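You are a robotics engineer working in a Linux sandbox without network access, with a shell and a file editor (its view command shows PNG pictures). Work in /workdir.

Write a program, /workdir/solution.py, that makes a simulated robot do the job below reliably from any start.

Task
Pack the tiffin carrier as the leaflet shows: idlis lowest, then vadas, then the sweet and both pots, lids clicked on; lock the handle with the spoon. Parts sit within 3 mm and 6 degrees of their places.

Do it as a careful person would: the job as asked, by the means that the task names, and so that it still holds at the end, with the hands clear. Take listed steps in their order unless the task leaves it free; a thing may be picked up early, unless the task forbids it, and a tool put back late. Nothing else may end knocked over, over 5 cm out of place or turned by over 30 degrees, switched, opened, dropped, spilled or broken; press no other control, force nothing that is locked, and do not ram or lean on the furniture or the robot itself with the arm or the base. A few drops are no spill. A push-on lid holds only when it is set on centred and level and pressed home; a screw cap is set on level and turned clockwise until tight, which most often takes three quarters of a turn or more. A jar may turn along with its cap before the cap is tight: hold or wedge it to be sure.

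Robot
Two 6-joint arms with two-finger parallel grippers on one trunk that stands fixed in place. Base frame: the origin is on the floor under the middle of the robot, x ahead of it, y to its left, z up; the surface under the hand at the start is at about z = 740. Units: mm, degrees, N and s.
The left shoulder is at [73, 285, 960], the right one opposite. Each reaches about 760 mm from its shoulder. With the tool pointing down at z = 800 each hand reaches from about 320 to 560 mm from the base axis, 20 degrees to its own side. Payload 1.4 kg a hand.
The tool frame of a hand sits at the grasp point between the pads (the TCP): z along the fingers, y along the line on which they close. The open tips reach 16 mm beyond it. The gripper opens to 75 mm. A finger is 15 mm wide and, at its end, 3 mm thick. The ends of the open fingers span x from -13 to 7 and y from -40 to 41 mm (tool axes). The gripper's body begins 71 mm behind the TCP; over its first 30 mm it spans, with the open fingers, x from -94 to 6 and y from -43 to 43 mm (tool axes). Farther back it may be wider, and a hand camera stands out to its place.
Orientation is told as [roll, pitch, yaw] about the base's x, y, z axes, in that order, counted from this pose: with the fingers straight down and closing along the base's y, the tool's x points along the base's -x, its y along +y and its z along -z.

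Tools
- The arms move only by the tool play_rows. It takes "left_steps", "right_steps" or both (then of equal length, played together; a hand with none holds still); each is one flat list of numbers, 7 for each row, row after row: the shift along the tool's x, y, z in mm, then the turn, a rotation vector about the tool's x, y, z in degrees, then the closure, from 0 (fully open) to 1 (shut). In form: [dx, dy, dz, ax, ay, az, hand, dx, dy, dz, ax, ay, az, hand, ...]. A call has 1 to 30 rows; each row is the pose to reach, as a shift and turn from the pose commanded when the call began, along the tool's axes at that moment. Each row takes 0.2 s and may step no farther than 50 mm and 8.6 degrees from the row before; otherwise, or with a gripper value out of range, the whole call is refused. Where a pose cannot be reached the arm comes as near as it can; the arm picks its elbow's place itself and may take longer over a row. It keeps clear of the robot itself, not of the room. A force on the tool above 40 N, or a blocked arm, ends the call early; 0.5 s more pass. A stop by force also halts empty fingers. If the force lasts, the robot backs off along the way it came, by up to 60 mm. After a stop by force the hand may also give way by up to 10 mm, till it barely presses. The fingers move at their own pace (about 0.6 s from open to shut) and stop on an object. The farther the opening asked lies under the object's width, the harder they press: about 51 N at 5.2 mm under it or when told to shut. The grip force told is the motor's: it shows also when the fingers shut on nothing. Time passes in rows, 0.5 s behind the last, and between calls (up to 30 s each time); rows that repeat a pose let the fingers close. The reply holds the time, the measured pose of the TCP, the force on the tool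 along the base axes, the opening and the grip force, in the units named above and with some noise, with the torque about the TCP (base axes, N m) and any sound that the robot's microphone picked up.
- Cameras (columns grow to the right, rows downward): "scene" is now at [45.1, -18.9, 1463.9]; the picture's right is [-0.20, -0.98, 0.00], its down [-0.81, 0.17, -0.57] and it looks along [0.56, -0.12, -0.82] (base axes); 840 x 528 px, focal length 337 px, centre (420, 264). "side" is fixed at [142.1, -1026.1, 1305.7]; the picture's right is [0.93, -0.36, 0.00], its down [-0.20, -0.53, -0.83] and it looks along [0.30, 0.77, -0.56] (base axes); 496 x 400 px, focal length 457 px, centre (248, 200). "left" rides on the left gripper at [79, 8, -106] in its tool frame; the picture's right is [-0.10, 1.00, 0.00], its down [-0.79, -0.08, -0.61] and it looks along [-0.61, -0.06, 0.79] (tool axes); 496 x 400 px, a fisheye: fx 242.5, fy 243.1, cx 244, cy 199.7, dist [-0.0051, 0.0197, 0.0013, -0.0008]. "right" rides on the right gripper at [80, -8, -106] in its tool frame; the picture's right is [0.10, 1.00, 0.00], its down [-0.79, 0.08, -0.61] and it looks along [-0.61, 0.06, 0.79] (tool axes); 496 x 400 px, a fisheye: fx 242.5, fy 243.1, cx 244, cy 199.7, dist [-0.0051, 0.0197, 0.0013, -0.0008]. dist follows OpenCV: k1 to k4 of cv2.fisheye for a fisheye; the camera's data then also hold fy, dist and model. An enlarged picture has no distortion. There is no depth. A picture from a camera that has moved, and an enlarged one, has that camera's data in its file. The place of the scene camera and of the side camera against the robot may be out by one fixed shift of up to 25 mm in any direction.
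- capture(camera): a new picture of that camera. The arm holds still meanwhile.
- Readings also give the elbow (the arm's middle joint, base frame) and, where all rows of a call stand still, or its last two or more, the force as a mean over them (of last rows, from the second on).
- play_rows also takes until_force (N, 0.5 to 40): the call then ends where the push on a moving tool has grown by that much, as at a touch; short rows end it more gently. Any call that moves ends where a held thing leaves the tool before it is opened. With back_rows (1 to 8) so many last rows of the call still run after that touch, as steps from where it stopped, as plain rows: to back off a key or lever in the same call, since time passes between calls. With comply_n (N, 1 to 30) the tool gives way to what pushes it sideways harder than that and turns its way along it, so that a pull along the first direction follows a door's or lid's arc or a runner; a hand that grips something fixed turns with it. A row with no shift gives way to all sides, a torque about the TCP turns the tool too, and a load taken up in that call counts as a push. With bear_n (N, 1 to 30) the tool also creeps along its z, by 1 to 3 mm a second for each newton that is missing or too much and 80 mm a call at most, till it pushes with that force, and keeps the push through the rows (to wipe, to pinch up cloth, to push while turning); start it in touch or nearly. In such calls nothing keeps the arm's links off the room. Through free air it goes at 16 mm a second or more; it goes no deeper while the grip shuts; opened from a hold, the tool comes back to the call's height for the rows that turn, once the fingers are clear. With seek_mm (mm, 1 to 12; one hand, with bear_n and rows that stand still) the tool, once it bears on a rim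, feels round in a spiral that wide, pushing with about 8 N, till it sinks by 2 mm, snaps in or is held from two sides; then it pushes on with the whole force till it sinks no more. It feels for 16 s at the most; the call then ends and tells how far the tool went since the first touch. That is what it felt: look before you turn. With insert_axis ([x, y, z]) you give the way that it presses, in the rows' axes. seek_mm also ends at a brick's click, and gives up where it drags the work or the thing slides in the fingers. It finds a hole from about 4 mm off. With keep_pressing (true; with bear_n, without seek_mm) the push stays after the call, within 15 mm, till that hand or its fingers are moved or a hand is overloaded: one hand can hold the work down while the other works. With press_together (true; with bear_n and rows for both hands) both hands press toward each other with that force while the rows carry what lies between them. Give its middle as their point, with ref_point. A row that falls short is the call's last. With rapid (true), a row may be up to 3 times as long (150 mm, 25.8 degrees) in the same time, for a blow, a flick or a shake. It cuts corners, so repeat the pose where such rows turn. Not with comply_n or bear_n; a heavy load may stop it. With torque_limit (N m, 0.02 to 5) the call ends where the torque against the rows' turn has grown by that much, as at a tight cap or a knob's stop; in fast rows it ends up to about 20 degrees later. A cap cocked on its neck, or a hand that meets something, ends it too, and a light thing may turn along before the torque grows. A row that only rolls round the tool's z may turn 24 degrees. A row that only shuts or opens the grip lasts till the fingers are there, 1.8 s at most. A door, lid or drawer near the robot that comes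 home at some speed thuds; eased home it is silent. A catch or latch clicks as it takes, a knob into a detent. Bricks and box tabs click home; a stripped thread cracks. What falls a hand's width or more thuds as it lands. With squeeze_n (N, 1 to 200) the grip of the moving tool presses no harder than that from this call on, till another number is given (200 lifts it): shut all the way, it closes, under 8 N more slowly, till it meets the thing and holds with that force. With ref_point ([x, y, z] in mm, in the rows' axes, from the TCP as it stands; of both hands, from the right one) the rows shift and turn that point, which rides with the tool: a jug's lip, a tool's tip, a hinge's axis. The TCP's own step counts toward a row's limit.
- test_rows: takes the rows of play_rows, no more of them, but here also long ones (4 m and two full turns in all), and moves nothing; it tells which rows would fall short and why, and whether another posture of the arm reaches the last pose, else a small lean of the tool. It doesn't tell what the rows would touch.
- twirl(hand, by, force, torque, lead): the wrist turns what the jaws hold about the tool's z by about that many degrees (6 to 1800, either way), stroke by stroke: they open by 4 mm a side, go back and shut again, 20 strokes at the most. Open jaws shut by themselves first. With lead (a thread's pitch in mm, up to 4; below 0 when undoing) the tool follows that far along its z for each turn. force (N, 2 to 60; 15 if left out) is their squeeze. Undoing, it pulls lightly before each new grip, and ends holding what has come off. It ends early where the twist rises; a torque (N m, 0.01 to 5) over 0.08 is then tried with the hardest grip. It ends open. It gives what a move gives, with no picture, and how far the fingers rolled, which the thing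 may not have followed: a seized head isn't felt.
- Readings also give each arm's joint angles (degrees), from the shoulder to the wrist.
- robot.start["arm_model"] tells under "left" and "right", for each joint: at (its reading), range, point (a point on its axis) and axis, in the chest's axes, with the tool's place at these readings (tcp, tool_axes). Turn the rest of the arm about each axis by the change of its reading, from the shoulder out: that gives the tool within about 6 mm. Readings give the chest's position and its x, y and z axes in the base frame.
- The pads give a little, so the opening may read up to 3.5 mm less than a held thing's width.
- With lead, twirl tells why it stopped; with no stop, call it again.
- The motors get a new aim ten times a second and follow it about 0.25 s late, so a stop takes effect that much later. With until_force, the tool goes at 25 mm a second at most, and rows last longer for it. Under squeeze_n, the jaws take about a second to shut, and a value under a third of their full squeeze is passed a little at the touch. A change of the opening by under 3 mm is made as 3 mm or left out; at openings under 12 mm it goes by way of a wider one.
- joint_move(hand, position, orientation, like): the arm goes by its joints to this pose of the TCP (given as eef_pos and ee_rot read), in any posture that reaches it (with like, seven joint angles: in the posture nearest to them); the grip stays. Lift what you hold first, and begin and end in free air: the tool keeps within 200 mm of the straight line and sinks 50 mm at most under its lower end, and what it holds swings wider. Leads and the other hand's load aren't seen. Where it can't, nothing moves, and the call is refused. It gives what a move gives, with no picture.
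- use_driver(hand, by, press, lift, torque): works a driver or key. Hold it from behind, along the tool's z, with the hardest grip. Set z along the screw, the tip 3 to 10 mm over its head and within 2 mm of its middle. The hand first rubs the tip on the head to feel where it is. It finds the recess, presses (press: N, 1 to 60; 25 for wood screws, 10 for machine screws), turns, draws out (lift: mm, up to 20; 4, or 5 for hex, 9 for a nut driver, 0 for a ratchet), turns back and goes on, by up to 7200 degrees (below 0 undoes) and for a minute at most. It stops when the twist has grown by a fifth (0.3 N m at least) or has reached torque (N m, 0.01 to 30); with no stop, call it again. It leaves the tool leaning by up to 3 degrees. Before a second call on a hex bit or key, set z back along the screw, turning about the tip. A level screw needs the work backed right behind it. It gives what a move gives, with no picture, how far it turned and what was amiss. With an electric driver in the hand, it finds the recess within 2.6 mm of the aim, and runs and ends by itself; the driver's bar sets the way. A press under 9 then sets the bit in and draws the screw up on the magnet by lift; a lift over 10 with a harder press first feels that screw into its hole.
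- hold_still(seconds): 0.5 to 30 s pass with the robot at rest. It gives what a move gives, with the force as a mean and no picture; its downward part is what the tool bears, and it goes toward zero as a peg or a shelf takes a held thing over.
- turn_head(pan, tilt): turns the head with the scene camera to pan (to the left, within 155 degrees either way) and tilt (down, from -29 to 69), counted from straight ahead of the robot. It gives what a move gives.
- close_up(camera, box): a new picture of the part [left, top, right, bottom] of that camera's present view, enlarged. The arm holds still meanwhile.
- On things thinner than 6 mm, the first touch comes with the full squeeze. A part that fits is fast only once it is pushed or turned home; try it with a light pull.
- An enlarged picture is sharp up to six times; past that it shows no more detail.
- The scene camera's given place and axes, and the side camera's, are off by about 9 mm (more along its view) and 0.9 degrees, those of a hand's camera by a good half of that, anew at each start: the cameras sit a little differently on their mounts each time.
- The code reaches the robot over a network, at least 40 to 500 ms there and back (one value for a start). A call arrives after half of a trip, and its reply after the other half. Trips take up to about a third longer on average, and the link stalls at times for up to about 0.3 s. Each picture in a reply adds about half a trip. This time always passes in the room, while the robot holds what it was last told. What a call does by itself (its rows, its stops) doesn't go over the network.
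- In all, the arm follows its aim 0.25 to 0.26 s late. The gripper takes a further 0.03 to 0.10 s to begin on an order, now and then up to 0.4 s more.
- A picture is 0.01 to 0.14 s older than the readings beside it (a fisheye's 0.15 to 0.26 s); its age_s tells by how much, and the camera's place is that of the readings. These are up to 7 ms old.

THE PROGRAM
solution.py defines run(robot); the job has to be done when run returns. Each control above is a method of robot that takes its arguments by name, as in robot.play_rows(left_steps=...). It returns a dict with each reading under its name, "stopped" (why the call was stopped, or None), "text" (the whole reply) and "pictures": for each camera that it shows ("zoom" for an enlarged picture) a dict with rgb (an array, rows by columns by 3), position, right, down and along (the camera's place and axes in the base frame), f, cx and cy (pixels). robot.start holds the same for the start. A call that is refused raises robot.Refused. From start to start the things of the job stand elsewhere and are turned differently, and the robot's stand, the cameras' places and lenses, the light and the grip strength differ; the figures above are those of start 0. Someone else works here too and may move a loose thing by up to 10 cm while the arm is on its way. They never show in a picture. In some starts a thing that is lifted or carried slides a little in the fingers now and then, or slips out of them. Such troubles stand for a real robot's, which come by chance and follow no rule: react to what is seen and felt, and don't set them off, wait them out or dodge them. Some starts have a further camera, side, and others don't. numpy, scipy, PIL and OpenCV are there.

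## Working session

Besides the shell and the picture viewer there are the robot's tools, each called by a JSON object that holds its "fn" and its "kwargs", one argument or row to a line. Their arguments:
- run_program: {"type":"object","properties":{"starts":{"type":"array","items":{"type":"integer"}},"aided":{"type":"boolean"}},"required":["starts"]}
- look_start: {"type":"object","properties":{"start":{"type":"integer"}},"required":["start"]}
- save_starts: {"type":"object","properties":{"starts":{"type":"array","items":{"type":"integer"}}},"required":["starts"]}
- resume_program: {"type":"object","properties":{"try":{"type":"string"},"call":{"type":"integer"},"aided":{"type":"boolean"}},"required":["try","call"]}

Start 0 reads:
time: 0.0
left_eef_pos: [272.9, 1.7, 979.0]
left_ee_rot: [-0.3, -0.1, -0.2]
left_wrist_force: [-0.2, 0.3, 1.6]
left_ft_torque: [-0.01, -0.02, 0.01]
left_finger_gap: 75.0
left_finger_force: 0.0
left_joint angles: [49.2, 27.4, 0.0, 70.7, 81.7, 89.9, 49.0]
left_elbow: [152.0, 193.0, 1193.9]
right_eef_pos: [326.3, -294.8, 977.3]
right_ee_rot: [0.3, -0.2, 0.0]
right_wrist_force: [1.8, -0.4, 0.6]
right_ft_torque: [0.04, 0.01, 0.04]
right_finger_gap: 75.0
right_finger_force: 0.0
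right_joint angles: [0.8, 8.1, 0.0, 96.5, 75.2, 89.7, 0.8]
right_elbow: [117.0, -298.9, 1220.9]
chest position: [0.1, 0.0, 960.0]
chest axes: [[1.0, 0.0, 0.0], [0.0, 1.0, 0.0], [0.0, 0.0, 1.0]]
head pan, tilt: [-11.7, 55.4]
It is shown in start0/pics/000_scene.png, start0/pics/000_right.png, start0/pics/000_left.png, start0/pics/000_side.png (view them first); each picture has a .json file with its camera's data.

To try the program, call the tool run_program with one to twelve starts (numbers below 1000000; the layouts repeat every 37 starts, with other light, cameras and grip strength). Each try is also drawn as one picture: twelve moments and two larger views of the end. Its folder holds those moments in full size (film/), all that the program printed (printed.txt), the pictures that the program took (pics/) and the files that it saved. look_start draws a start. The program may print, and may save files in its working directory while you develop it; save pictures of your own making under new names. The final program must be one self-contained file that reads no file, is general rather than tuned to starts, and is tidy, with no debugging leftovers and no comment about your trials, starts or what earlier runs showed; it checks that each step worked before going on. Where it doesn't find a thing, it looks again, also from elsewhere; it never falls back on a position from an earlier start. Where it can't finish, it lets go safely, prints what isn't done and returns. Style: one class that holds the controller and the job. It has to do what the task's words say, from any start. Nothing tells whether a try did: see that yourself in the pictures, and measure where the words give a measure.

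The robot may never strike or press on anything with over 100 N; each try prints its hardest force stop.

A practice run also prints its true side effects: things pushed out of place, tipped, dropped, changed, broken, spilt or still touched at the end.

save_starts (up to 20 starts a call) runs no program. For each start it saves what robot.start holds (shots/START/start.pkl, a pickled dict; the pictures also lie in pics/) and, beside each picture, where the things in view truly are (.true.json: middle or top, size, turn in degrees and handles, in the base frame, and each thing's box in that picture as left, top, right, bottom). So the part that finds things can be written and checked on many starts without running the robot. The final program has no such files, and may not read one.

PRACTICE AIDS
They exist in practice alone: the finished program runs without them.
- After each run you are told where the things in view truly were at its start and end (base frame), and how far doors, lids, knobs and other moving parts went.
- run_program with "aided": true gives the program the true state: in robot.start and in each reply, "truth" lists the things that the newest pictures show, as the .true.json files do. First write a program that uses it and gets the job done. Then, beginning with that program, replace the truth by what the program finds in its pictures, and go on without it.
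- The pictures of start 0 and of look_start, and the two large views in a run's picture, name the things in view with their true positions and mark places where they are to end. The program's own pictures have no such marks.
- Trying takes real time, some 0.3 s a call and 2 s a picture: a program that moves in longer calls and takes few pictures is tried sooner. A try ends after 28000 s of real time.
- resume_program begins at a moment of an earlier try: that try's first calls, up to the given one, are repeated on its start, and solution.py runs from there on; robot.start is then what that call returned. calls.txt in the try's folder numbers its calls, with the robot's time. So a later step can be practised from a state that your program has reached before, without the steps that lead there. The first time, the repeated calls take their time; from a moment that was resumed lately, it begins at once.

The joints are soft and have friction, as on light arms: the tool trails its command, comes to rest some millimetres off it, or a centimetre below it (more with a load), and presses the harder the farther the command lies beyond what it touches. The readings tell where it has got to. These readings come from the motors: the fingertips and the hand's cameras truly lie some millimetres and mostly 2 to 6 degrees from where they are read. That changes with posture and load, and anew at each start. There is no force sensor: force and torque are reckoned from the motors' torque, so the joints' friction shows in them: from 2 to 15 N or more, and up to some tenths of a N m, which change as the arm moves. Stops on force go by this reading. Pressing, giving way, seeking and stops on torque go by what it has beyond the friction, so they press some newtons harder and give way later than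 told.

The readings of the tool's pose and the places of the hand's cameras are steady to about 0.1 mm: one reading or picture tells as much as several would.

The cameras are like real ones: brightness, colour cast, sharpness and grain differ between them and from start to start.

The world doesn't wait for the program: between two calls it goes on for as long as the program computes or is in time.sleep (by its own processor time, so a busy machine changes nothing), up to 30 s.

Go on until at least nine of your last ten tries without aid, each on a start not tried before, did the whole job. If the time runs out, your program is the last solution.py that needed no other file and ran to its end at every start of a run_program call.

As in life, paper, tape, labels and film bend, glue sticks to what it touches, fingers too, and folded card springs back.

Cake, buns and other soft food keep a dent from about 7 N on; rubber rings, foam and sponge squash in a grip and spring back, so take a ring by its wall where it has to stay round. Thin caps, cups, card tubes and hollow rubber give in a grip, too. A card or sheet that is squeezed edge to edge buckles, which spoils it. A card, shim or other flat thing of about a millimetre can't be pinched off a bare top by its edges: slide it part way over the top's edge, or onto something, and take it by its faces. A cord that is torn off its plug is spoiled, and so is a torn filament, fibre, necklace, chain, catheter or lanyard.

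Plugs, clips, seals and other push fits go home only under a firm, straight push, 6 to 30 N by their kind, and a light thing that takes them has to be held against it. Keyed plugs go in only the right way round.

```bash
cd /workdir; ls -laR . | head -50; for f in start0/pics/*.json; do echo $f; cat $f; echo; done; nproc; free -g; python3 -V; pip list 2>/dev/null
```

```text
.:
total 16
drwxr-xr-x  4 agent agent 4096 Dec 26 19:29 .
drwxr-xr-x 22 root  root  4096 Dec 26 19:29 ..
drwxr-xr-x  2 agent agent 4096 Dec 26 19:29 pics
drwxr-xr-x  3 agent agent 4096 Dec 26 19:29 start0

./pics:
total 8
drwxr-xr-x 2 agent agent 4096 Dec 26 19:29 .
drwxr-xr-x 4 agent agent 4096 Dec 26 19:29 ..

./start0:
total 12
drwxr-xr-x 3 agent agent 4096 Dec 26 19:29 .
drwxr-xr-x 4 agent agent 4096 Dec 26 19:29 ..
drwxr-xr-x 2 agent agent 4096 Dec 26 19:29 pics

./start0/pics:
total 1464
drwxr-xr-x 2 agent agent   4096 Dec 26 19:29 .
drwxr-xr-x 3 agent agent   4096 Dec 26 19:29 ..
-rw-r--r-- 1 agent agent    274 Jan  1  1970 000_left.json
-rw-r--r-- 1 agent agent 318563 Jan  1  1970 000_left.png
-rw-r--r-- 1 agent agent    274 Jan  1  1970 000_right.json
-rw-r--r-- 1 agent agent 251238 Jan  1  1970 000_right.png
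-rw-r--r-- 1 agent agent    196 Jan  1  1970 000_scene.json
-rw-r--r-- 1 agent agent 582438 Jan  1  1970 000_scene.png
-rw-r--r-- 1 agent agent    196 Jan  1  1970 000_side.json
-rw-r--r-- 1 agent agent 312131 Jan  1  1970 000_side.png
start0/pics/000_left.json
{"position": [193.1, 10.2, 1085.1], "right": [0.1023, 0.9947, -0.0052], "down": [0.7867, -0.0777, 0.6124], "along": [0.6088, -0.0668, -0.7905], "f": 242.5, "cx": 244.0, "cy": 199.7, "fy": 243.1, "dist": [-0.0051, 0.0197, 0.0013, -0.0008], "model": "fisheye", "age_s": 0.242}
start0/pics/000_right.json
{"position": [247.5, -302.9, 1083.1], "right": [-0.0965, 0.9953, 0.0043], "down": [0.7859, 0.0737, 0.6139], "along": [0.6107, 0.0627, -0.7893], "f": 242.5, "cx": 244.0, "cy": 199.7, "fy": 243.1, "dist": [-0.0051, 0.0197, 0.0013, -0.0008], "model": "fisheye", "age_s": 0.253}
start0/pics/000_scene.json
{"position": [45.1, -18.9, 1463.9], "right": [-0.2036, -0.9791, 0.0], "down": [-0.8062, 0.1676, -0.5673], "along": [0.5555, -0.1155, -0.8235], "f": 337.2, "cx": 420.0, "cy": 264.0, "age_s": 0.052}
start0/pics/000_side.json
{"position": [142.1, -1026.1, 1305.7], "right": [0.9321, -0.3621, 0.0], "down": [-0.2041, -0.5253, -0.8261], "along": [0.2991, 0.77, -0.5636], "f": 457.0, "cx": 248.0, "cy": 200.0, "age_s": 0.109}
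2
               total        used        free      shared  buff/cache   available
Mem:               3           0           3           0           0           3
Swap:              0           0           0
Python 3.13.15
```

View /workdir/start0/pics/000_scene.png

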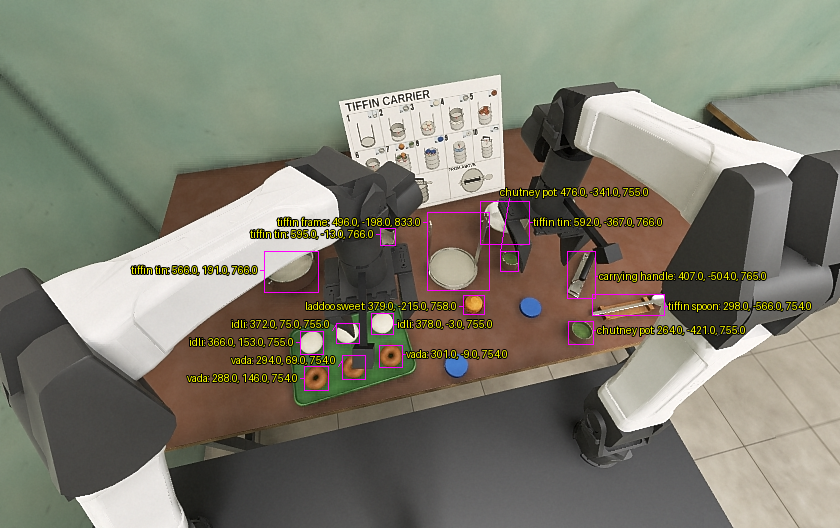

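View /workdir/start0/pics/000_right.png

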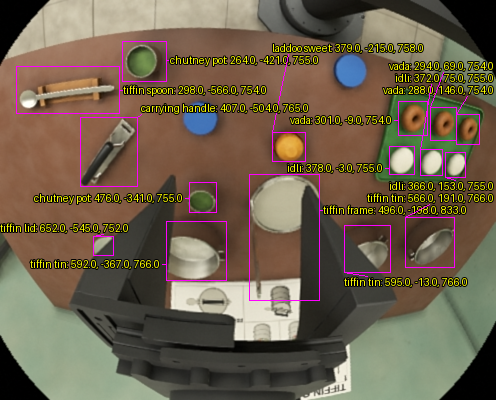

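View /workdir/start0/pics/000_left.png

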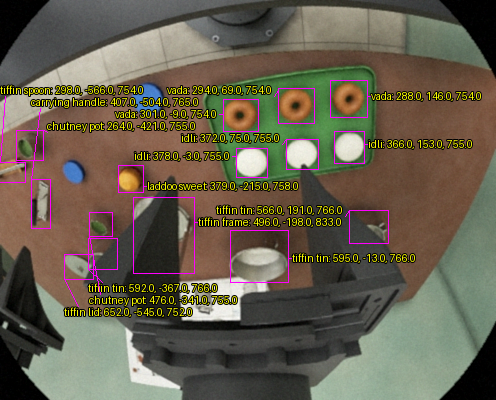

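View /workdir/start0/pics/000_side.png

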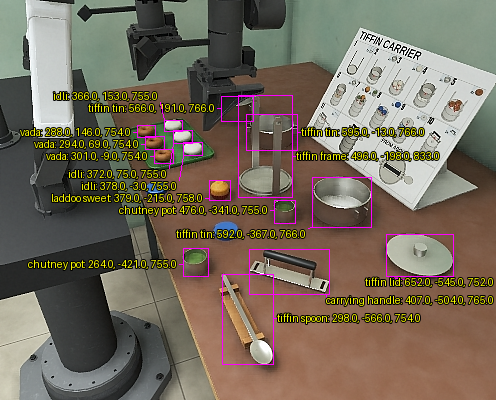

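{"fn": "save_starts", "kwargs": {
  "starts": [0,1,2,3,4,5,6,7,8,9,10,11,12,13,14,15,16,17,18,19]
}}

```text
shots/0: start.pkl, pics/000_scene.true.json, pics/000_right.true.json, pics/000_left.true.json, pics/000_side.true.json
shots/1: start.pkl, pics/000_scene.true.json, pics/000_right.true.json, pics/000_left.true.json, pics/000_side.true.json
shots/2: start.pkl, pics/000_scene.true.json, pics/000_right.true.json, pics/000_left.true.json, pics/000_side.true.json
shots/3: start.pkl, pics/000_scene.true.json, pics/000_right.true.json, pics/000_left.true.json, pics/000_side.true.json
shots/4: start.pkl, pics/000_scene.true.json, pics/000_right.true.json, pics/000_left.true.json, pics/000_side.true.json
shots/5: start.pkl, pics/000_scene.true.json, pics/000_right.true.json, pics/000_left.true.json, pics/000_side.true.json
shots/6: start.pkl, pics/000_scene.true.json, pics/000_right.true.json, pics/000_left.true.json, pics/000_side.true.json
shots/7: start.pkl, pics/000_scene.true.json, pics/000_right.true.json, pics/000_left.true.json, pics/000_side.true.json
shots/8: start.pkl, pics/000_scene.true.json, pics/000_right.true.json, pics/000_left.true.json, pics/000_side.true.json
shots/9: start.pkl, pics/000_scene.true.json, pics/000_right.true.json, pics/000_left.true.json, pics/000_side.true.json
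shots/10: start.pkl, pics/000_scene.true.json, pics/000_right.true.json, pics/000_left.true.json, pics/000_side.true.json
shots/11: start.pkl, pics/000_scene.true.json, pics/000_right.true.json, pics/000_left.true.json, pics/000_side.true.json
shots/12: start.pkl, pics/000_scene.true.json, pics/000_right.true.json, pics/000_left.true.json, pics/000_side.true.json
shots/13: start.pkl, pics/000_scene.true.json, pics/000_right.true.json, pics/000_left.true.json, pics/000_side.true.json
shots/14: start.pkl, pics/000_scene.true.json, pics/000_right.true.json, pics/000_left.true.json, pics/000_side.true.json
shots/15: start.pkl, pics/000_scene.true.json, pics/000_right.true.json, pics/000_left.true.json, pics/000_side.true.json
shots/16: start.pkl, pics/000_scene.true.json, pics/000_right.true.json, pics/000_left.true.json, pics/000_side.true.json
shots/17: start.pkl, pics/000_scene.true.json, pics/000_right.true.json, pics/000_left.true.json, pics/000_side.true.json
shots/18: start.pkl, pics/000_scene.true.json, pics/000_right.true.json, pics/000_left.true.json, pics/000_side.true.json
shots/19: start.pkl, pics/000_scene.true.json, pics/000_right.true.json, pics/000_left.true.json, pics/000_side.true.json
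```

```bash
cd /workdir; cat > solution.py <<'EOF'
import numpy as np, pickle
from PIL import Image
def run(robot):
    s = robot.start
    print({k:(v if k not in('pictures',) else list(v)) for k,v in s.items()})
    print([a for a in dir(robot)])
    r = robot.close_up(camera='scene', box=[335,70,510,210])
    print(r['text'])
    r = robot.close_up(camera='scene', box=[335,85,425,160])
    r = robot.close_up(camera='scene', box=[415,70,505,145])
    r = robot.close_up(camera='scene', box=[415,135,505,210])
    for b in ([320,20,496,210],[330,30,410,130],[390,40,490,140],[330,100,430,210],[220,85,310,205],[240,235,340,305],[210,265,290,375],[300,165,385,235],[375,225,465,290],[170,190,310,285]):
        r = robot.close_up(camera='side', box=b)
EOF
```

```text
(no output)
```

{"fn": "run_program", "kwargs": {
  "starts": [0],
  "aided": true
}}

```text
start 0: the program ran to its end; ended at 5 s after 14 calls; force stops 0; side effects: none; picture: runs/002_start0/film.png
truly, at the start (base frame, mm): tiffin frame middle [496.0, -198.0, 833.0], turned 89.0 degrees; tiffin tin middle [595.0, -13.0, 766.0], turned -27.0 degrees; tiffin tin middle [592.0, -367.0, 766.0], turned 97.0 degrees; tiffin tin middle [566.0, 191.0, 766.0], turned -54.0 degrees; idli middle [366.0, 153.0, 755.0], turned -85.0 degrees; vada middle [288.0, 146.0, 754.0], turned -85.0 degrees; idli middle [372.0, 75.0, 755.0], turned -85.0 degrees; vada middle [294.0, 69.0, 754.0], turned -85.0 degrees; idli middle [378.0, -3.0, 755.0], turned -85.0 degrees; vada middle [301.0, -9.0, 754.0], turned -85.0 degrees; chutney pot middle [264.0, -421.0, 755.0], turned -159.0 degrees; chutney pot middle [476.0, -341.0, 755.0], turned 57.0 degrees; laddoo sweet middle [379.0, -215.0,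 758.0], turned -168.0 degrees; tiffin lid middle [652.0, -545.0, 752.0], turned 178.0 degrees; carrying handle middle [407.0, -504.0, 765.0], turned 135.0 degrees; tiffin spoon middle [298.0, -566.0, 754.0], turned -90.0 degrees
truly, at the end (base frame, mm): tiffin frame middle [496.0, -198.0, 833.0], turned 89.0 degrees; tiffin tin middle [595.0, -13.0, 766.0], turned -27.0 degrees; tiffin tin middle [592.0, -367.0, 766.0], turned 97.0 degrees; tiffin tin middle [566.0, 191.0, 766.0], turned -54.0 degrees; idli middle [366.0, 153.0, 755.0], turned -85.0 degrees; vada middle [288.0, 146.0, 754.0], turned -85.0 degrees; idli middle [372.0, 75.0, 755.0], turned -85.0 degrees; vada middle [294.0, 69.0, 754.0], turned -85.0 degrees; idli middle [378.0, -3.0, 755.0], turned -85.0 degrees; vada middle [301.0, -9.0, 754.0], turned -85.0 degrees; chutney pot middle [264.0, -421.0, 755.0], turned -159.0 degrees; chutney pot middle [476.0, -341.0, 755.0], turned 57.0 degrees; laddoo sweet middle [379.0, -215.0, 758.0], turned -168.0 degrees; tiffin lid middle [652.0, -545.0, 752.0], turned 178.0 degrees; carrying handle middle [407.0, -504.0, 765.0], turned 135.0 degrees; tiffin spoon middle [298.0, -566.0, 754.0], turned -90.0 degrees
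ntre': [379.0, -215.0, 758.0], 'size': [47.0, 47.0, 36.0], 'yaw': -168.0, 'tilt': 0, 'foot_top_z': [740.0, 776.0]}, {'name': 'tiffin lid', 'centre': [652.0, -545.0, 752.0], 'size': [116.0, 116.0, 24.0], 'yaw': 178.0, 'tilt': 0, 'foot_top_z': [740.0, 764.0]}, {'name': 'carrying handle', 'centre': [407.0, -504.0, 765.0], 'size': [138.0, 27.0, 50.0], 'yaw': 135.0, 'tilt': 0, 'foot_top_z': [740.0, 789.0]}, {'name': 'tiffin spoon', 'centre': [298.0, -566.0, 754.0], 'size': [194.0, 30.0, 6.0], 'yaw': -90.0, 'tilt': 0, 'foot_top_z': [751.0, 757.0]}], 'pictures': ['scene', 'right', 'left', 'side'], 'arm_model': {'left': {'at': [49.22, 27.42, 0.0, 70.67, 81.66, 89.87, 49.03], 'range': [[-148.0, 173.0], [-88.0, 118.0], [0.0, 0.0], [2.0, 175.0], [-88.0, 88.0], [2.0, 178.0], [-118.0, 118.0]], 'point': [[60.0, 300.0, -40.9], [73.0, 284.8, 0.0], [73.0, 284.8, 0.0], [152.5, 192.8, 234.3], [316.4, 2.7, 259.2], [342.4, -27.4, 185.4], [316.7, 2.3, 149.9]], 'axis': [[0.0, 0.0, -1.0], [0.7572, 0.6532, 0.0], [0.0, 0.0, 0.0], [0.7572, 0.6532, 0.0], [0.7572, 0.6532, 0.0], [0.6532, -0.7572, 0.0043], [-0.0011, 0.0047, 1.0]], 'slides': [False, False, False, False, False, False, False], 'tcp': [272.8, 1.8, 18.9], 'tool_axes': [[-1.0, 0.0034, -0.0011], [0.0034, 1.0, -0.0047], [0.0011, -0.0047, -1.0]]}, 'right': {'at': [0.84, 8.12, 0.0, 96.46, 75.22, 89.72, 0.82], 'range': [[-148.0, 173.0], [-88.0, 118.0], [0.0, 0.0], [2.0, 175.0], [-88.0, 88.0], [2.0, 178.0], [-118.0, 118.0]], 'point': [[60.0, -300.0, -40.9], [80.0, -299.7, 0.0], [80.0, -299.7, 0.0], [117.3, -299.1, 261.4], [369.5, -295.4, 257.8], [409.2, -294.9, 183.9], [369.8, -295.3, 148.5]], 'axis': [[0.0, 0.0, 1.0], [-0.0147, 0.9999, 0.0], [0.0, 0.0, 0.0], [-0.0147, 0.9999, 0.0], [-0.0147, 0.9999, 0.0], [-0.9999, -0.0147, -0.0035], [0.0034, 0.0049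, -1.0]], 'slides': [False, False, False, False, False, False, False], 'tcp': [326.3, -294.7, 17.3], 'tool_axes': [[-1.0, -0.0004, -0.0034], [-0.0005, 1.0, 0.0049], [0.0034, 0.0049, -1.0]]}}}
['Refused', '__class__', '__delattr__', '__dict__', '__dir__', '__doc__', '__eq__', '__firstlineno__', '__format__', '__ge__', '__getattr__', '__getattribute__', '__getstate__', '__gt__', '__hash__', '__init__', '__init_subclass__', '__le__', '__lt__', '__module__', '__ne__', '__new__', '__reduce__', '__reduce_ex__', '__repr__', '__setattr__', '__sizeof__', '__static_attributes__', '__str__', '__subclasshook__', '__weakref__', '_answer', '_n', 'start']
3.77 times; it has an f, cx and cy of its own
```

```bash
cd /workdir; ls -R runs/002_start0; head -c 6000 runs/002_start0/printed.txt; cat runs/002_start0/calls.txt; cat shots/0/pics/000_scene.true.json
```

```text
runs/002_start0:
calls.txt
film
film.png
pics
printed.txt
solution.py

runs/002_start0/film:
00_0s.png
01_0s.png
02_0s.png
03_5s.png
04_5s.png
05_5s.png
06_5s.png
07_5s.png
08_5s.png
09_5s.png
10_5s.png
11_5s.png

runs/002_start0/pics:
000_left.json
000_left.png
000_right.json
000_right.png
000_scene.json
000_scene.png
000_side.json
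000_side.png
001_zoom.json
001_zoom.png
002_zoom.json
002_zoom.png
003_zoom.json
003_zoom.png
004_zoom.json
004_zoom.png
005_zoom.json
005_zoom.png
006_zoom.json
006_zoom.png
007_zoom.json
007_zoom.png
008_zoom.json
008_zoom.png
009_zoom.json
009_zoom.png
010_zoom.json
010_zoom.png
011_zoom.json
011_zoom.png
012_zoom.json
012_zoom.png
013_zoom.json
013_zoom.png
014_zoom.json
014_zoom.png
{'stopped': None, 'text': 'time: 0.0\nleft_eef_pos: [272.9, 1.7, 979.0]\nleft_ee_rot: [-0.3, -0.1, -0.2]\nleft_wrist_force: [-0.2, 0.3, 1.6]\nleft_ft_torque: [-0.01, -0.02, 0.01]\nleft_finger_gap: 75.0\nleft_finger_force: 0.0\nleft_joint angles: [49.2, 27.4, 0.0, 70.7, 81.7, 89.9, 49.0]\nleft_elbow: [152.0, 193.0, 1193.9]\nright_eef_pos: [326.3, -294.8, 977.3]\nright_ee_rot: [0.3, -0.2, 0.0]\nright_wrist_force: [1.8, -0.4, 0.6]\nright_ft_torque: [0.04, 0.01, 0.04]\nright_finger_gap: 75.0\nright_finger_force: 0.0\nright_joint angles: [0.8, 8.1, 0.0, 96.5, 75.2, 89.7, 0.8]\nright_elbow: [117.0, -298.9, 1220.9]\nchest position: [0.1, 0.0, 960.0]\nchest axes: [[1.0, 0.0, 0.0], [0.0, 1.0, 0.0], [0.0, 0.0, 1.0]]\nhead pan, tilt: [-11.7, 55.4]', 'time': 0.0, 'left_eef_pos': [272.9, 1.7, 979.0], 'left_ee_rot': [-0.3, -0.1, -0.2], 'left_wrist_force': [-0.2, 0.3, 1.6], 'left_ft_torque': [-0.01, -0.02, 0.01], 'left_finger_gap': 75.0, 'left_finger_force': 0.0, 'left_joint angles': [49.2, 27.4, 0.0, 70.7, 81.7, 89.9, 49.0], 'left_elbow': [152.0, 193.0, 1193.9], 'right_eef_pos': [326.3, -294.8, 977.3], 'right_ee_rot': [0.3, -0.2, 0.0], 'right_wrist_force': [1.8, -0.4, 0.6], 'right_ft_torque': [0.04, 0.01, 0.04], 'right_finger_gap': 75.0, 'right_finger_force': 0.0, 'right_joint angles': [0.8, 8.1, 0.0, 96.5, 75.2, 89.7, 0.8], 'right_elbow': [117.0, -298.9, 1220.9], 'chest position': [0.1, 0.0, 960.0],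 'chest axes': [[1.0, 0.0, 0.0], [0.0, 1.0, 0.0], [0.0, 0.0, 1.0]], 'head pan, tilt': [-11.7, 55.4], 'truth': [{'name': 'tiffin frame', 'centre': [496.0, -198.0, 833.0], 'size': [125.0, 125.0, 187.0], 'yaw': 89.0, 'tilt': 0, 'foot_top_z': [740.0, 927.0]}, {'name': 'tiffin tin', 'centre': [595.0, -13.0, 766.0], 'size': [134.0, 116.0, 52.0], 'yaw': -27.0, 'tilt': 0, 'foot_top_z': [740.0, 792.0]}, {'name': 'tiffin tin', 'centre': [592.0, -367.0, 766.0], 'size': [134.0, 116.0, 52.0], 'yaw': 97.0, 'tilt': 0, 'foot_top_z': [740.0, 792.0]}, {'name': 'tiffin tin', 'centre': [566.0, 191.0, 766.0], 'size': [134.0, 116.0, 52.0], 'yaw': -54.0, 'tilt': 0, 'foot_top_z': [740.0, 792.0]}, {'name': 'idli', 'centre': [366.0, 153.0, 755.0], 'size': [48.0, 48.0, 22.0], 'yaw': -85.0, 'tilt': 0, 'foot_top_z': [744.0, 766.0]}, {'name': 'vada', 'centre': [288.0, 146.0, 754.0], 'size': [48.0, 48.0, 21.0], 'yaw': -85.0, 'tilt': 0, 'foot_top_z': [744.0, 765.0]}, {'name': 'idli', 'centre': [372.0, 75.0, 755.0], 'size': [48.0, 48.0, 22.0], 'yaw': -85.0, 'tilt': 0, 'foot_top_z': [744.0, 766.0]}, {'name': 'vada', 'centre': [294.0, 69.0, 754.0], 'size': [48.0, 48.0, 21.0], 'yaw': -85.0, 'tilt': 0, 'foot_top_z': [744.0, 765.0]}, {'name': 'idli', 'centre': [378.0, -3.0, 755.0], 'size': [48.0, 48.0, 22.0], 'yaw': -85.0, 'tilt': 0, 'foot_top_z': [744.0, 766.0]}, {'name': 'vada', 'centre': [301.0, -9.0, 754.0], 'size': [48.0, 48.0, 21.0], 'yaw': -85.0, 'tilt': 0, 'foot_top_z': [744.0, 765.0]}, {'name': 'chutney pot', 'centre': [264.0, -421.0, 755.0], 'size': [42.0, 42.0, 30.0], 'yaw': -159.0, 'tilt': 0, 'foot_top_z': [740.0, 770.0]}, {'name': 'chutney pot', 'centre': [476.0, -341.0, 755.0], 'size': [42.0, 42.0, 30.0], 'yaw': 57.0, 'tilt': 0, 'foot_top_z': [740.0, 770.0]}, {'name': 'laddoo sweet', 'centre':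 [379.0, -215.0, 758.0], 'size': [47.0, 47.0, 36.0], 'yaw': -168.0, 'tilt': 0, 'foot_top_z': [740.0, 776.0]}, {'name': 'tiffin lid', 'centre': [652.0, -545.0, 752.0], 'size': [116.0, 116.0, 24.0], 'yaw': 178.0, 'tilt': 0, 'foot_top_z': [740.0, 764.0]}, {'name': 'carrying handle', 'centre': [407.0, -504.0, 765.0], 'size': [138.0, 27.0, 50.0], 'yaw': 135.0, 'tilt': 0, 'foot_top_z': [740.0, 789.0]}, {'name': 'tiffin spoon', 'centre': [298.0, -566.0, 754.0], 'size': [194.0, 30.0, 6.0], 'yaw': -90.0, 'tilt': 0, 'foot_top_z': [751.0, 757.0]}], 'pictures': ['scene', 'right', 'left', 'side'], 'arm_model': {'left': {'at': [49.22, 27.42, 0.0, 70.67, 81.66, 89.87, 49.03], 'range': [[-148.0, 173.0], [-88.0, 118.0], [0.0, 0.0], [2.0, 175.0], [-88.0, 88.0], [2.0, 178.0], [-118.0, 118.0]], 'point': [[60.0, 300.0, -40.9], [73.0, 284.8, 0.0], [73.0, 284.8, 0.0], [152.5, 192.8, 234.3], [316.4, 2.7, 259.2], [342.4, -27.4, 185.4], [316.7, 2.3, 149.9]], 'axis': [[0.0, 0.0, -1.0], [0.7572, 0.6532, 0.0], [0.0, 0.0, 0.0], [0.7572, 0.6532, 0.0], [0.7572, 0.6532, 0.0], [0.6532, -0.7572, 0.0043], [-0.0011, 0.0047, 1.0]], 'slides': [False, False, False, False, False, False, False], 'tcp': [272.8, 1.8, 18.9], 'tool_axes': [[-1.0, 0.0034, -0.0011], [0.0034, 1.0, -0.0047], [0.0011, -0.0047, -1.0]]}, 'right': {'at': [0.84, 8.12, 0.0, 96.46, 75.22, 89.72, 0.82], 'range': [[-148.0, 173.0], [-88.0, 118.0], [0.0, 0.0], [2.0, 175.0], [-88.0, 88.0], [2.0, 178.0], [-118.0, 118.0]], 'point': [[60.0, -300.0, -40.9], [80.0, -299.7, 0.0], [80.0, -299.7, 0.0], [117.3, -299.1, 261.4], [369.5, -295.4, 257.8], [409.2, -294.9, 183.9], [369.8, -295.3, 148.5]], 'axis': [[0.0, 0.0, 1.0], [-0.0147, 0.9999, 0.0], [0.0, 0.0, 0.0], [-0.0147, 0.9999, 0.0], [-0.0147, 0.9999, 0.0], [-0.9999, -0.0147, -0.0035], [0.0034, 0.0049,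 -1.0]], 'slides': [False, False, False, False, False, False, False], 'tcp': [326.3, -294.7, 17.3], 'tool_axes': [[-1.0, -0.0004, -0.0034], [-0.0005, 1.0, 0.0049], [0.0034, 0.0049, -1.0]]}}}
['Refused', '__class__', '__delattr__', '__dict__', '__dir__', '__doc__', '__eq__', '__firstlineno__', '__format__', '__ge__', '__getattr__', '__getattribute__', '__getstate__', '__gt__', '__hash__', '__init__', '__init_subclass__', '__le__', '__lt__', '__module__', '__ne__', '__new__', '__reduce__', '__reduce_ex__', '__repr__', '__setattr__', '__sizeof__', '__static_attributes__', '__str__', '__subclasshook__', '__weakref__', '_answer', '_n', 'start']
3.77 times; it has an f, cx and cy of its own
1 0.2 s close_up
2 0.6 s close_up
3 1.0 s close_up
4 1.3 s close_up
5 1.7 s close_up
6 2.2 s close_up
7 2.6 s close_up
8 2.9 s close_up
9 3.3 s close_up
10 3.6 s close_up
11 4.0 s close_up
12 4.3 s close_up
13 4.7 s close_up
14 5.0 s close_up
{"time_s": 0.0, "things": [{"name": "tiffin frame", "centre": [496.0, -198.0, 833.0], "size": [125.0, 125.0, 187.0], "yaw": 89.0, "tilt": 0, "foot_top_z": [740.0, 927.0], "box": [427, 212, 489, 290]}, {"name": "tiffin tin", "centre": [595.0, -13.0, 766.0], "size": [134.0, 116.0, 52.0], "yaw": -27.0, "tilt": 0, "foot_top_z": [740.0, 792.0], "box": [380, 228, 395, 245]}, {"name": "tiffin tin", "centre": [592.0, -367.0, 766.0], "size": [134.0, 116.0, 52.0], "yaw": 97.0, "tilt": 0, "foot_top_z": [740.0, 792.0], "box": [480, 201, 529, 244]}, {"name": "tiffin tin", "centre": [566.0, 191.0, 766.0], "size": [134.0, 116.0, 52.0], "yaw": -54.0, "tilt": 0, "foot_top_z": [740.0, 792.0], "box": [264, 251, 318, 292]}, {"name": "idli", "centre": [366.0, 153.0, 755.0], "size": [48.0, 48.0, 22.0], "yaw": -85.0, "tilt": 0, "foot_top_z": [744.0, 766.0], "box": [300, 331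, 323, 354]}, {"name": "vada", "centre": [288.0, 146.0, 754.0], "size": [48.0, 48.0, 21.0], "yaw": -85.0, "tilt": 0, "foot_top_z": [744.0, 765.0], "box": [304, 366, 328, 390]}, {"name": "idli", "centre": [372.0, 75.0, 755.0], "size": [48.0, 48.0, 22.0], "yaw": -85.0, "tilt": 0, "foot_top_z": [744.0, 766.0], "box": [336, 323, 359, 343]}, {"name": "vada", "centre": [294.0, 69.0, 754.0], "size": [48.0, 48.0, 21.0], "yaw": -85.0, "tilt": 0, "foot_top_z": [744.0, 765.0], "box": [342, 355, 365, 379]}, {"name": "idli", "centre": [378.0, -3.0, 755.0], "size": [48.0, 48.0, 22.0], "yaw": -85.0, "tilt": 0, "foot_top_z": [744.0, 766.0], "box": [371, 313, 393, 334]}, {"name": "vada", "centre": [301.0, -9.0, 754.0], "size": [48.0, 48.0, 21.0], "yaw": -85.0, "tilt": 0, "foot_top_z": [744.0, 765.0], "box": [379, 345, 402, 367]}, {"name": "chutney pot", "centre": [264.0, -421.0, 755.0], "size": [42.0, 42.0, 30.0], "yaw": -159.0, "tilt": 0, "foot_top_z": [740.0, 770.0], "box": [568, 321, 593, 344]}, {"name": "chutney pot", "centre": [476.0, -341.0, 755.0], "size": [42.0, 42.0, 30.0], "yaw": 57.0, "tilt": 0, "foot_top_z": [740.0, 770.0], "box": [500, 251, 518, 271]}, {"name": "laddoo sweet", "centre": [379.0, -215.0, 758.0], "size": [47.0, 47.0, 36.0], "yaw": -168.0, "tilt": 0, "foot_top_z": [740.0, 776.0], "box": [463, 295, 484, 314]}, {"name": "tiffin lid", "centre": [652.0, -545.0, 752.0], "size": [116.0, 116.0, 24.0], "yaw": 178.0, "tilt": 0, "foot_top_z": [740.0, 764.0]}, {"name": "carrying handle", "centre": [407.0, -504.0, 765.0], "size": [138.0, 27.0, 50.0], "yaw": 135.0, "tilt": 0, "foot_top_z": [740.0, 789.0], "box": [567, 251, 595, 298]}, {"name": "tiffin spoon", "centre": [298.0, -566.0, 754.0], "size": [194.0, 30.0, 6.0], "yaw": -90.0, "tilt": 0, "foot_top_z": [751.0, 757.0],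 "box": [592, 294, 664, 315]}]}
```

View /workdir/runs/002_start0/pics/001_zoom.png

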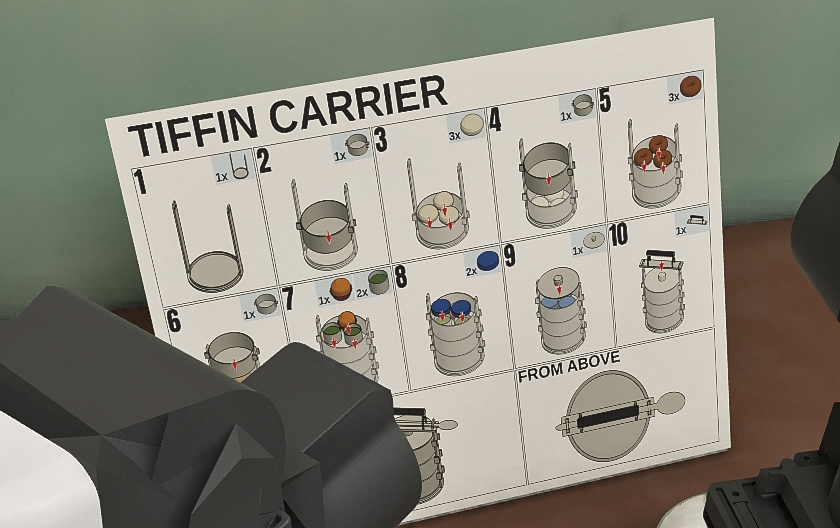

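View /workdir/runs/002_start0/pics/003_zoom.png

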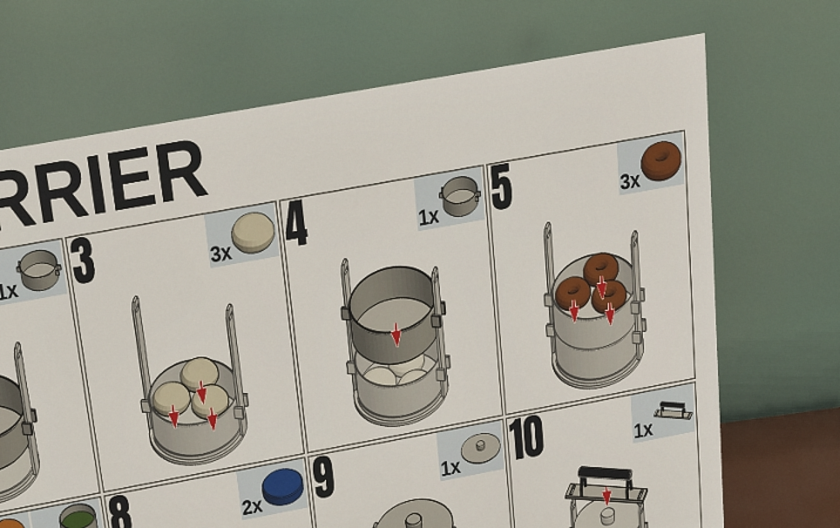

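View /workdir/runs/002_start0/pics/004_zoom.png

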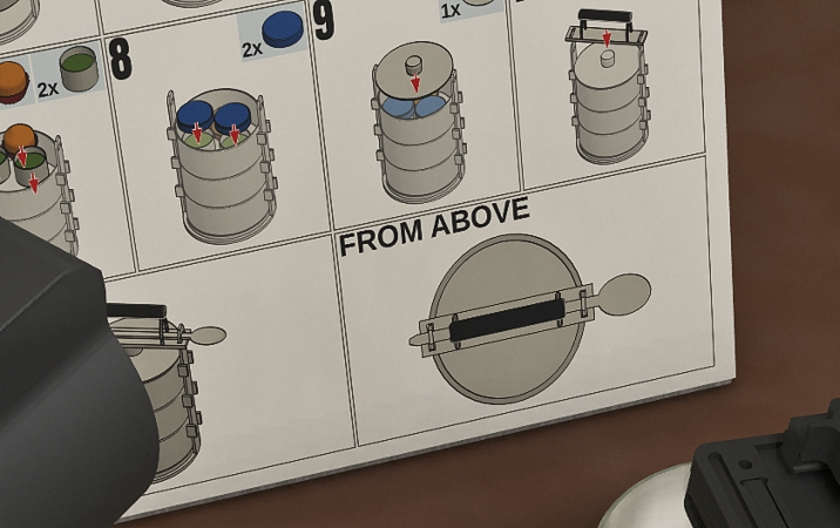

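View /workdir/runs/002_start0/film.png

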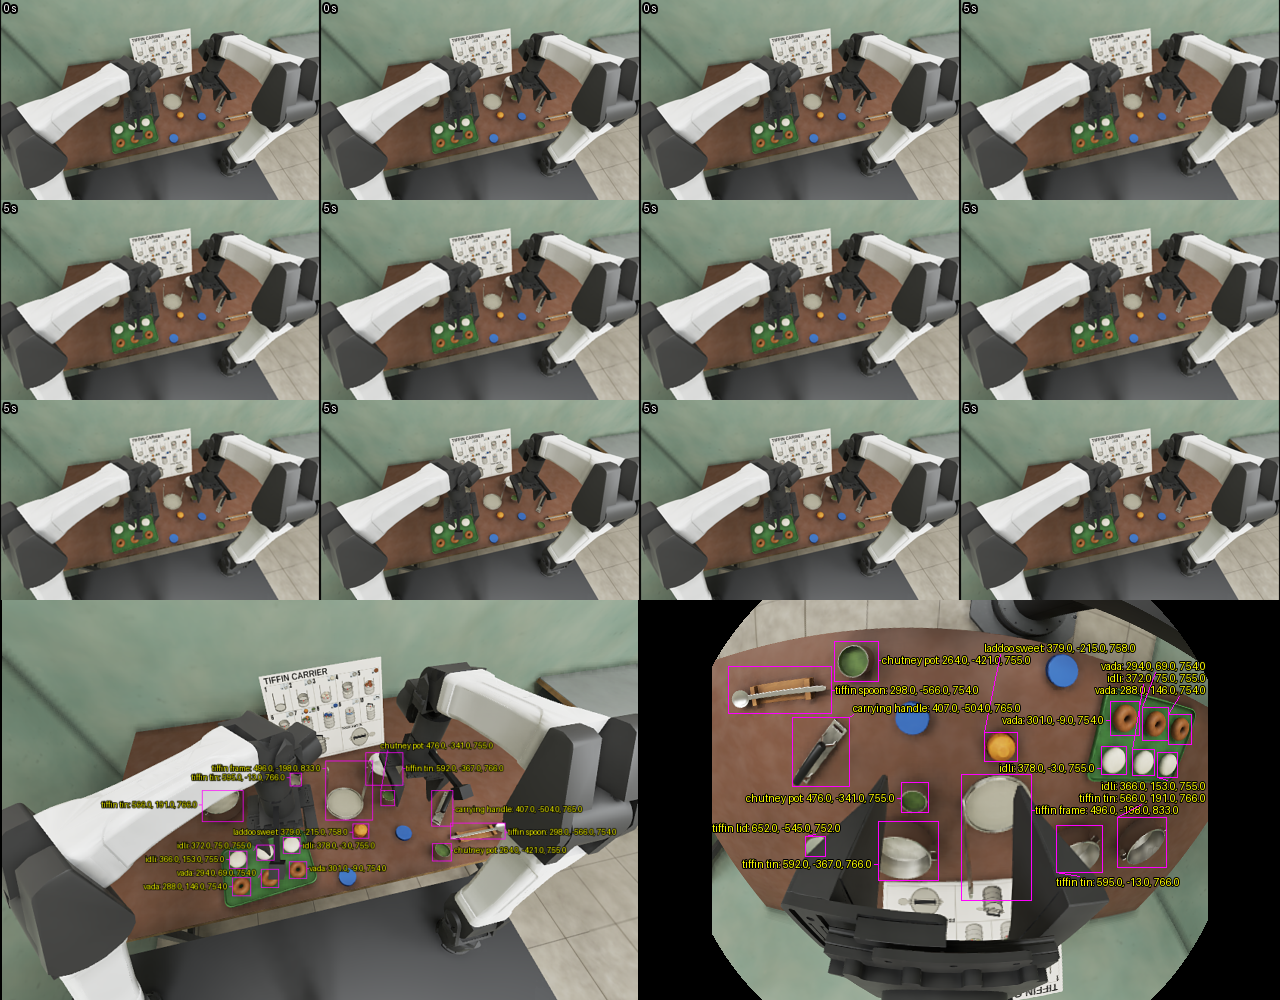

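```bash
cd /workdir; cat > mont.py <<'EOF'
import sys
from PIL import Image
def mont(files, out, cols=2, size=None):
    ims=[Image.open(f).convert('RGB') for f in files]
    if size: ims=[i.resize((int(i.width*size),int(i.height*size)),Image.LANCZOS) for i in ims]
    w=max(i.width for i in ims); h=max(i.height for i in ims)
    rows=(len(ims)+cols-1)//cols
    M=Image.new('RGB',(w*cols,h*rows))
    for k,i in enumerate(ims): M.paste(i,((k%cols)*w,(k//cols)*h))
    M.save(out)
if __name__=='__main__':
    mont(sys.argv[4:],sys.argv[1],int(sys.argv[2]),float(sys.argv[3]))
EOF
P=runs/002_start0/pics; python3 mont.py /tmp/m.png 3 1 $P/009_zoom.png $P/010_zoom.png $P/011_zoom.png $P/012_zoom.png $P/013_zoom.png $P/014_zoom.png;  python3 mont.py /tmp/m2.png 2 1.3 $P/005_zoom.png $P/006_zoom.png $P/007_zoom.png $P/008_zoom.png
```

```text
(no output)
```

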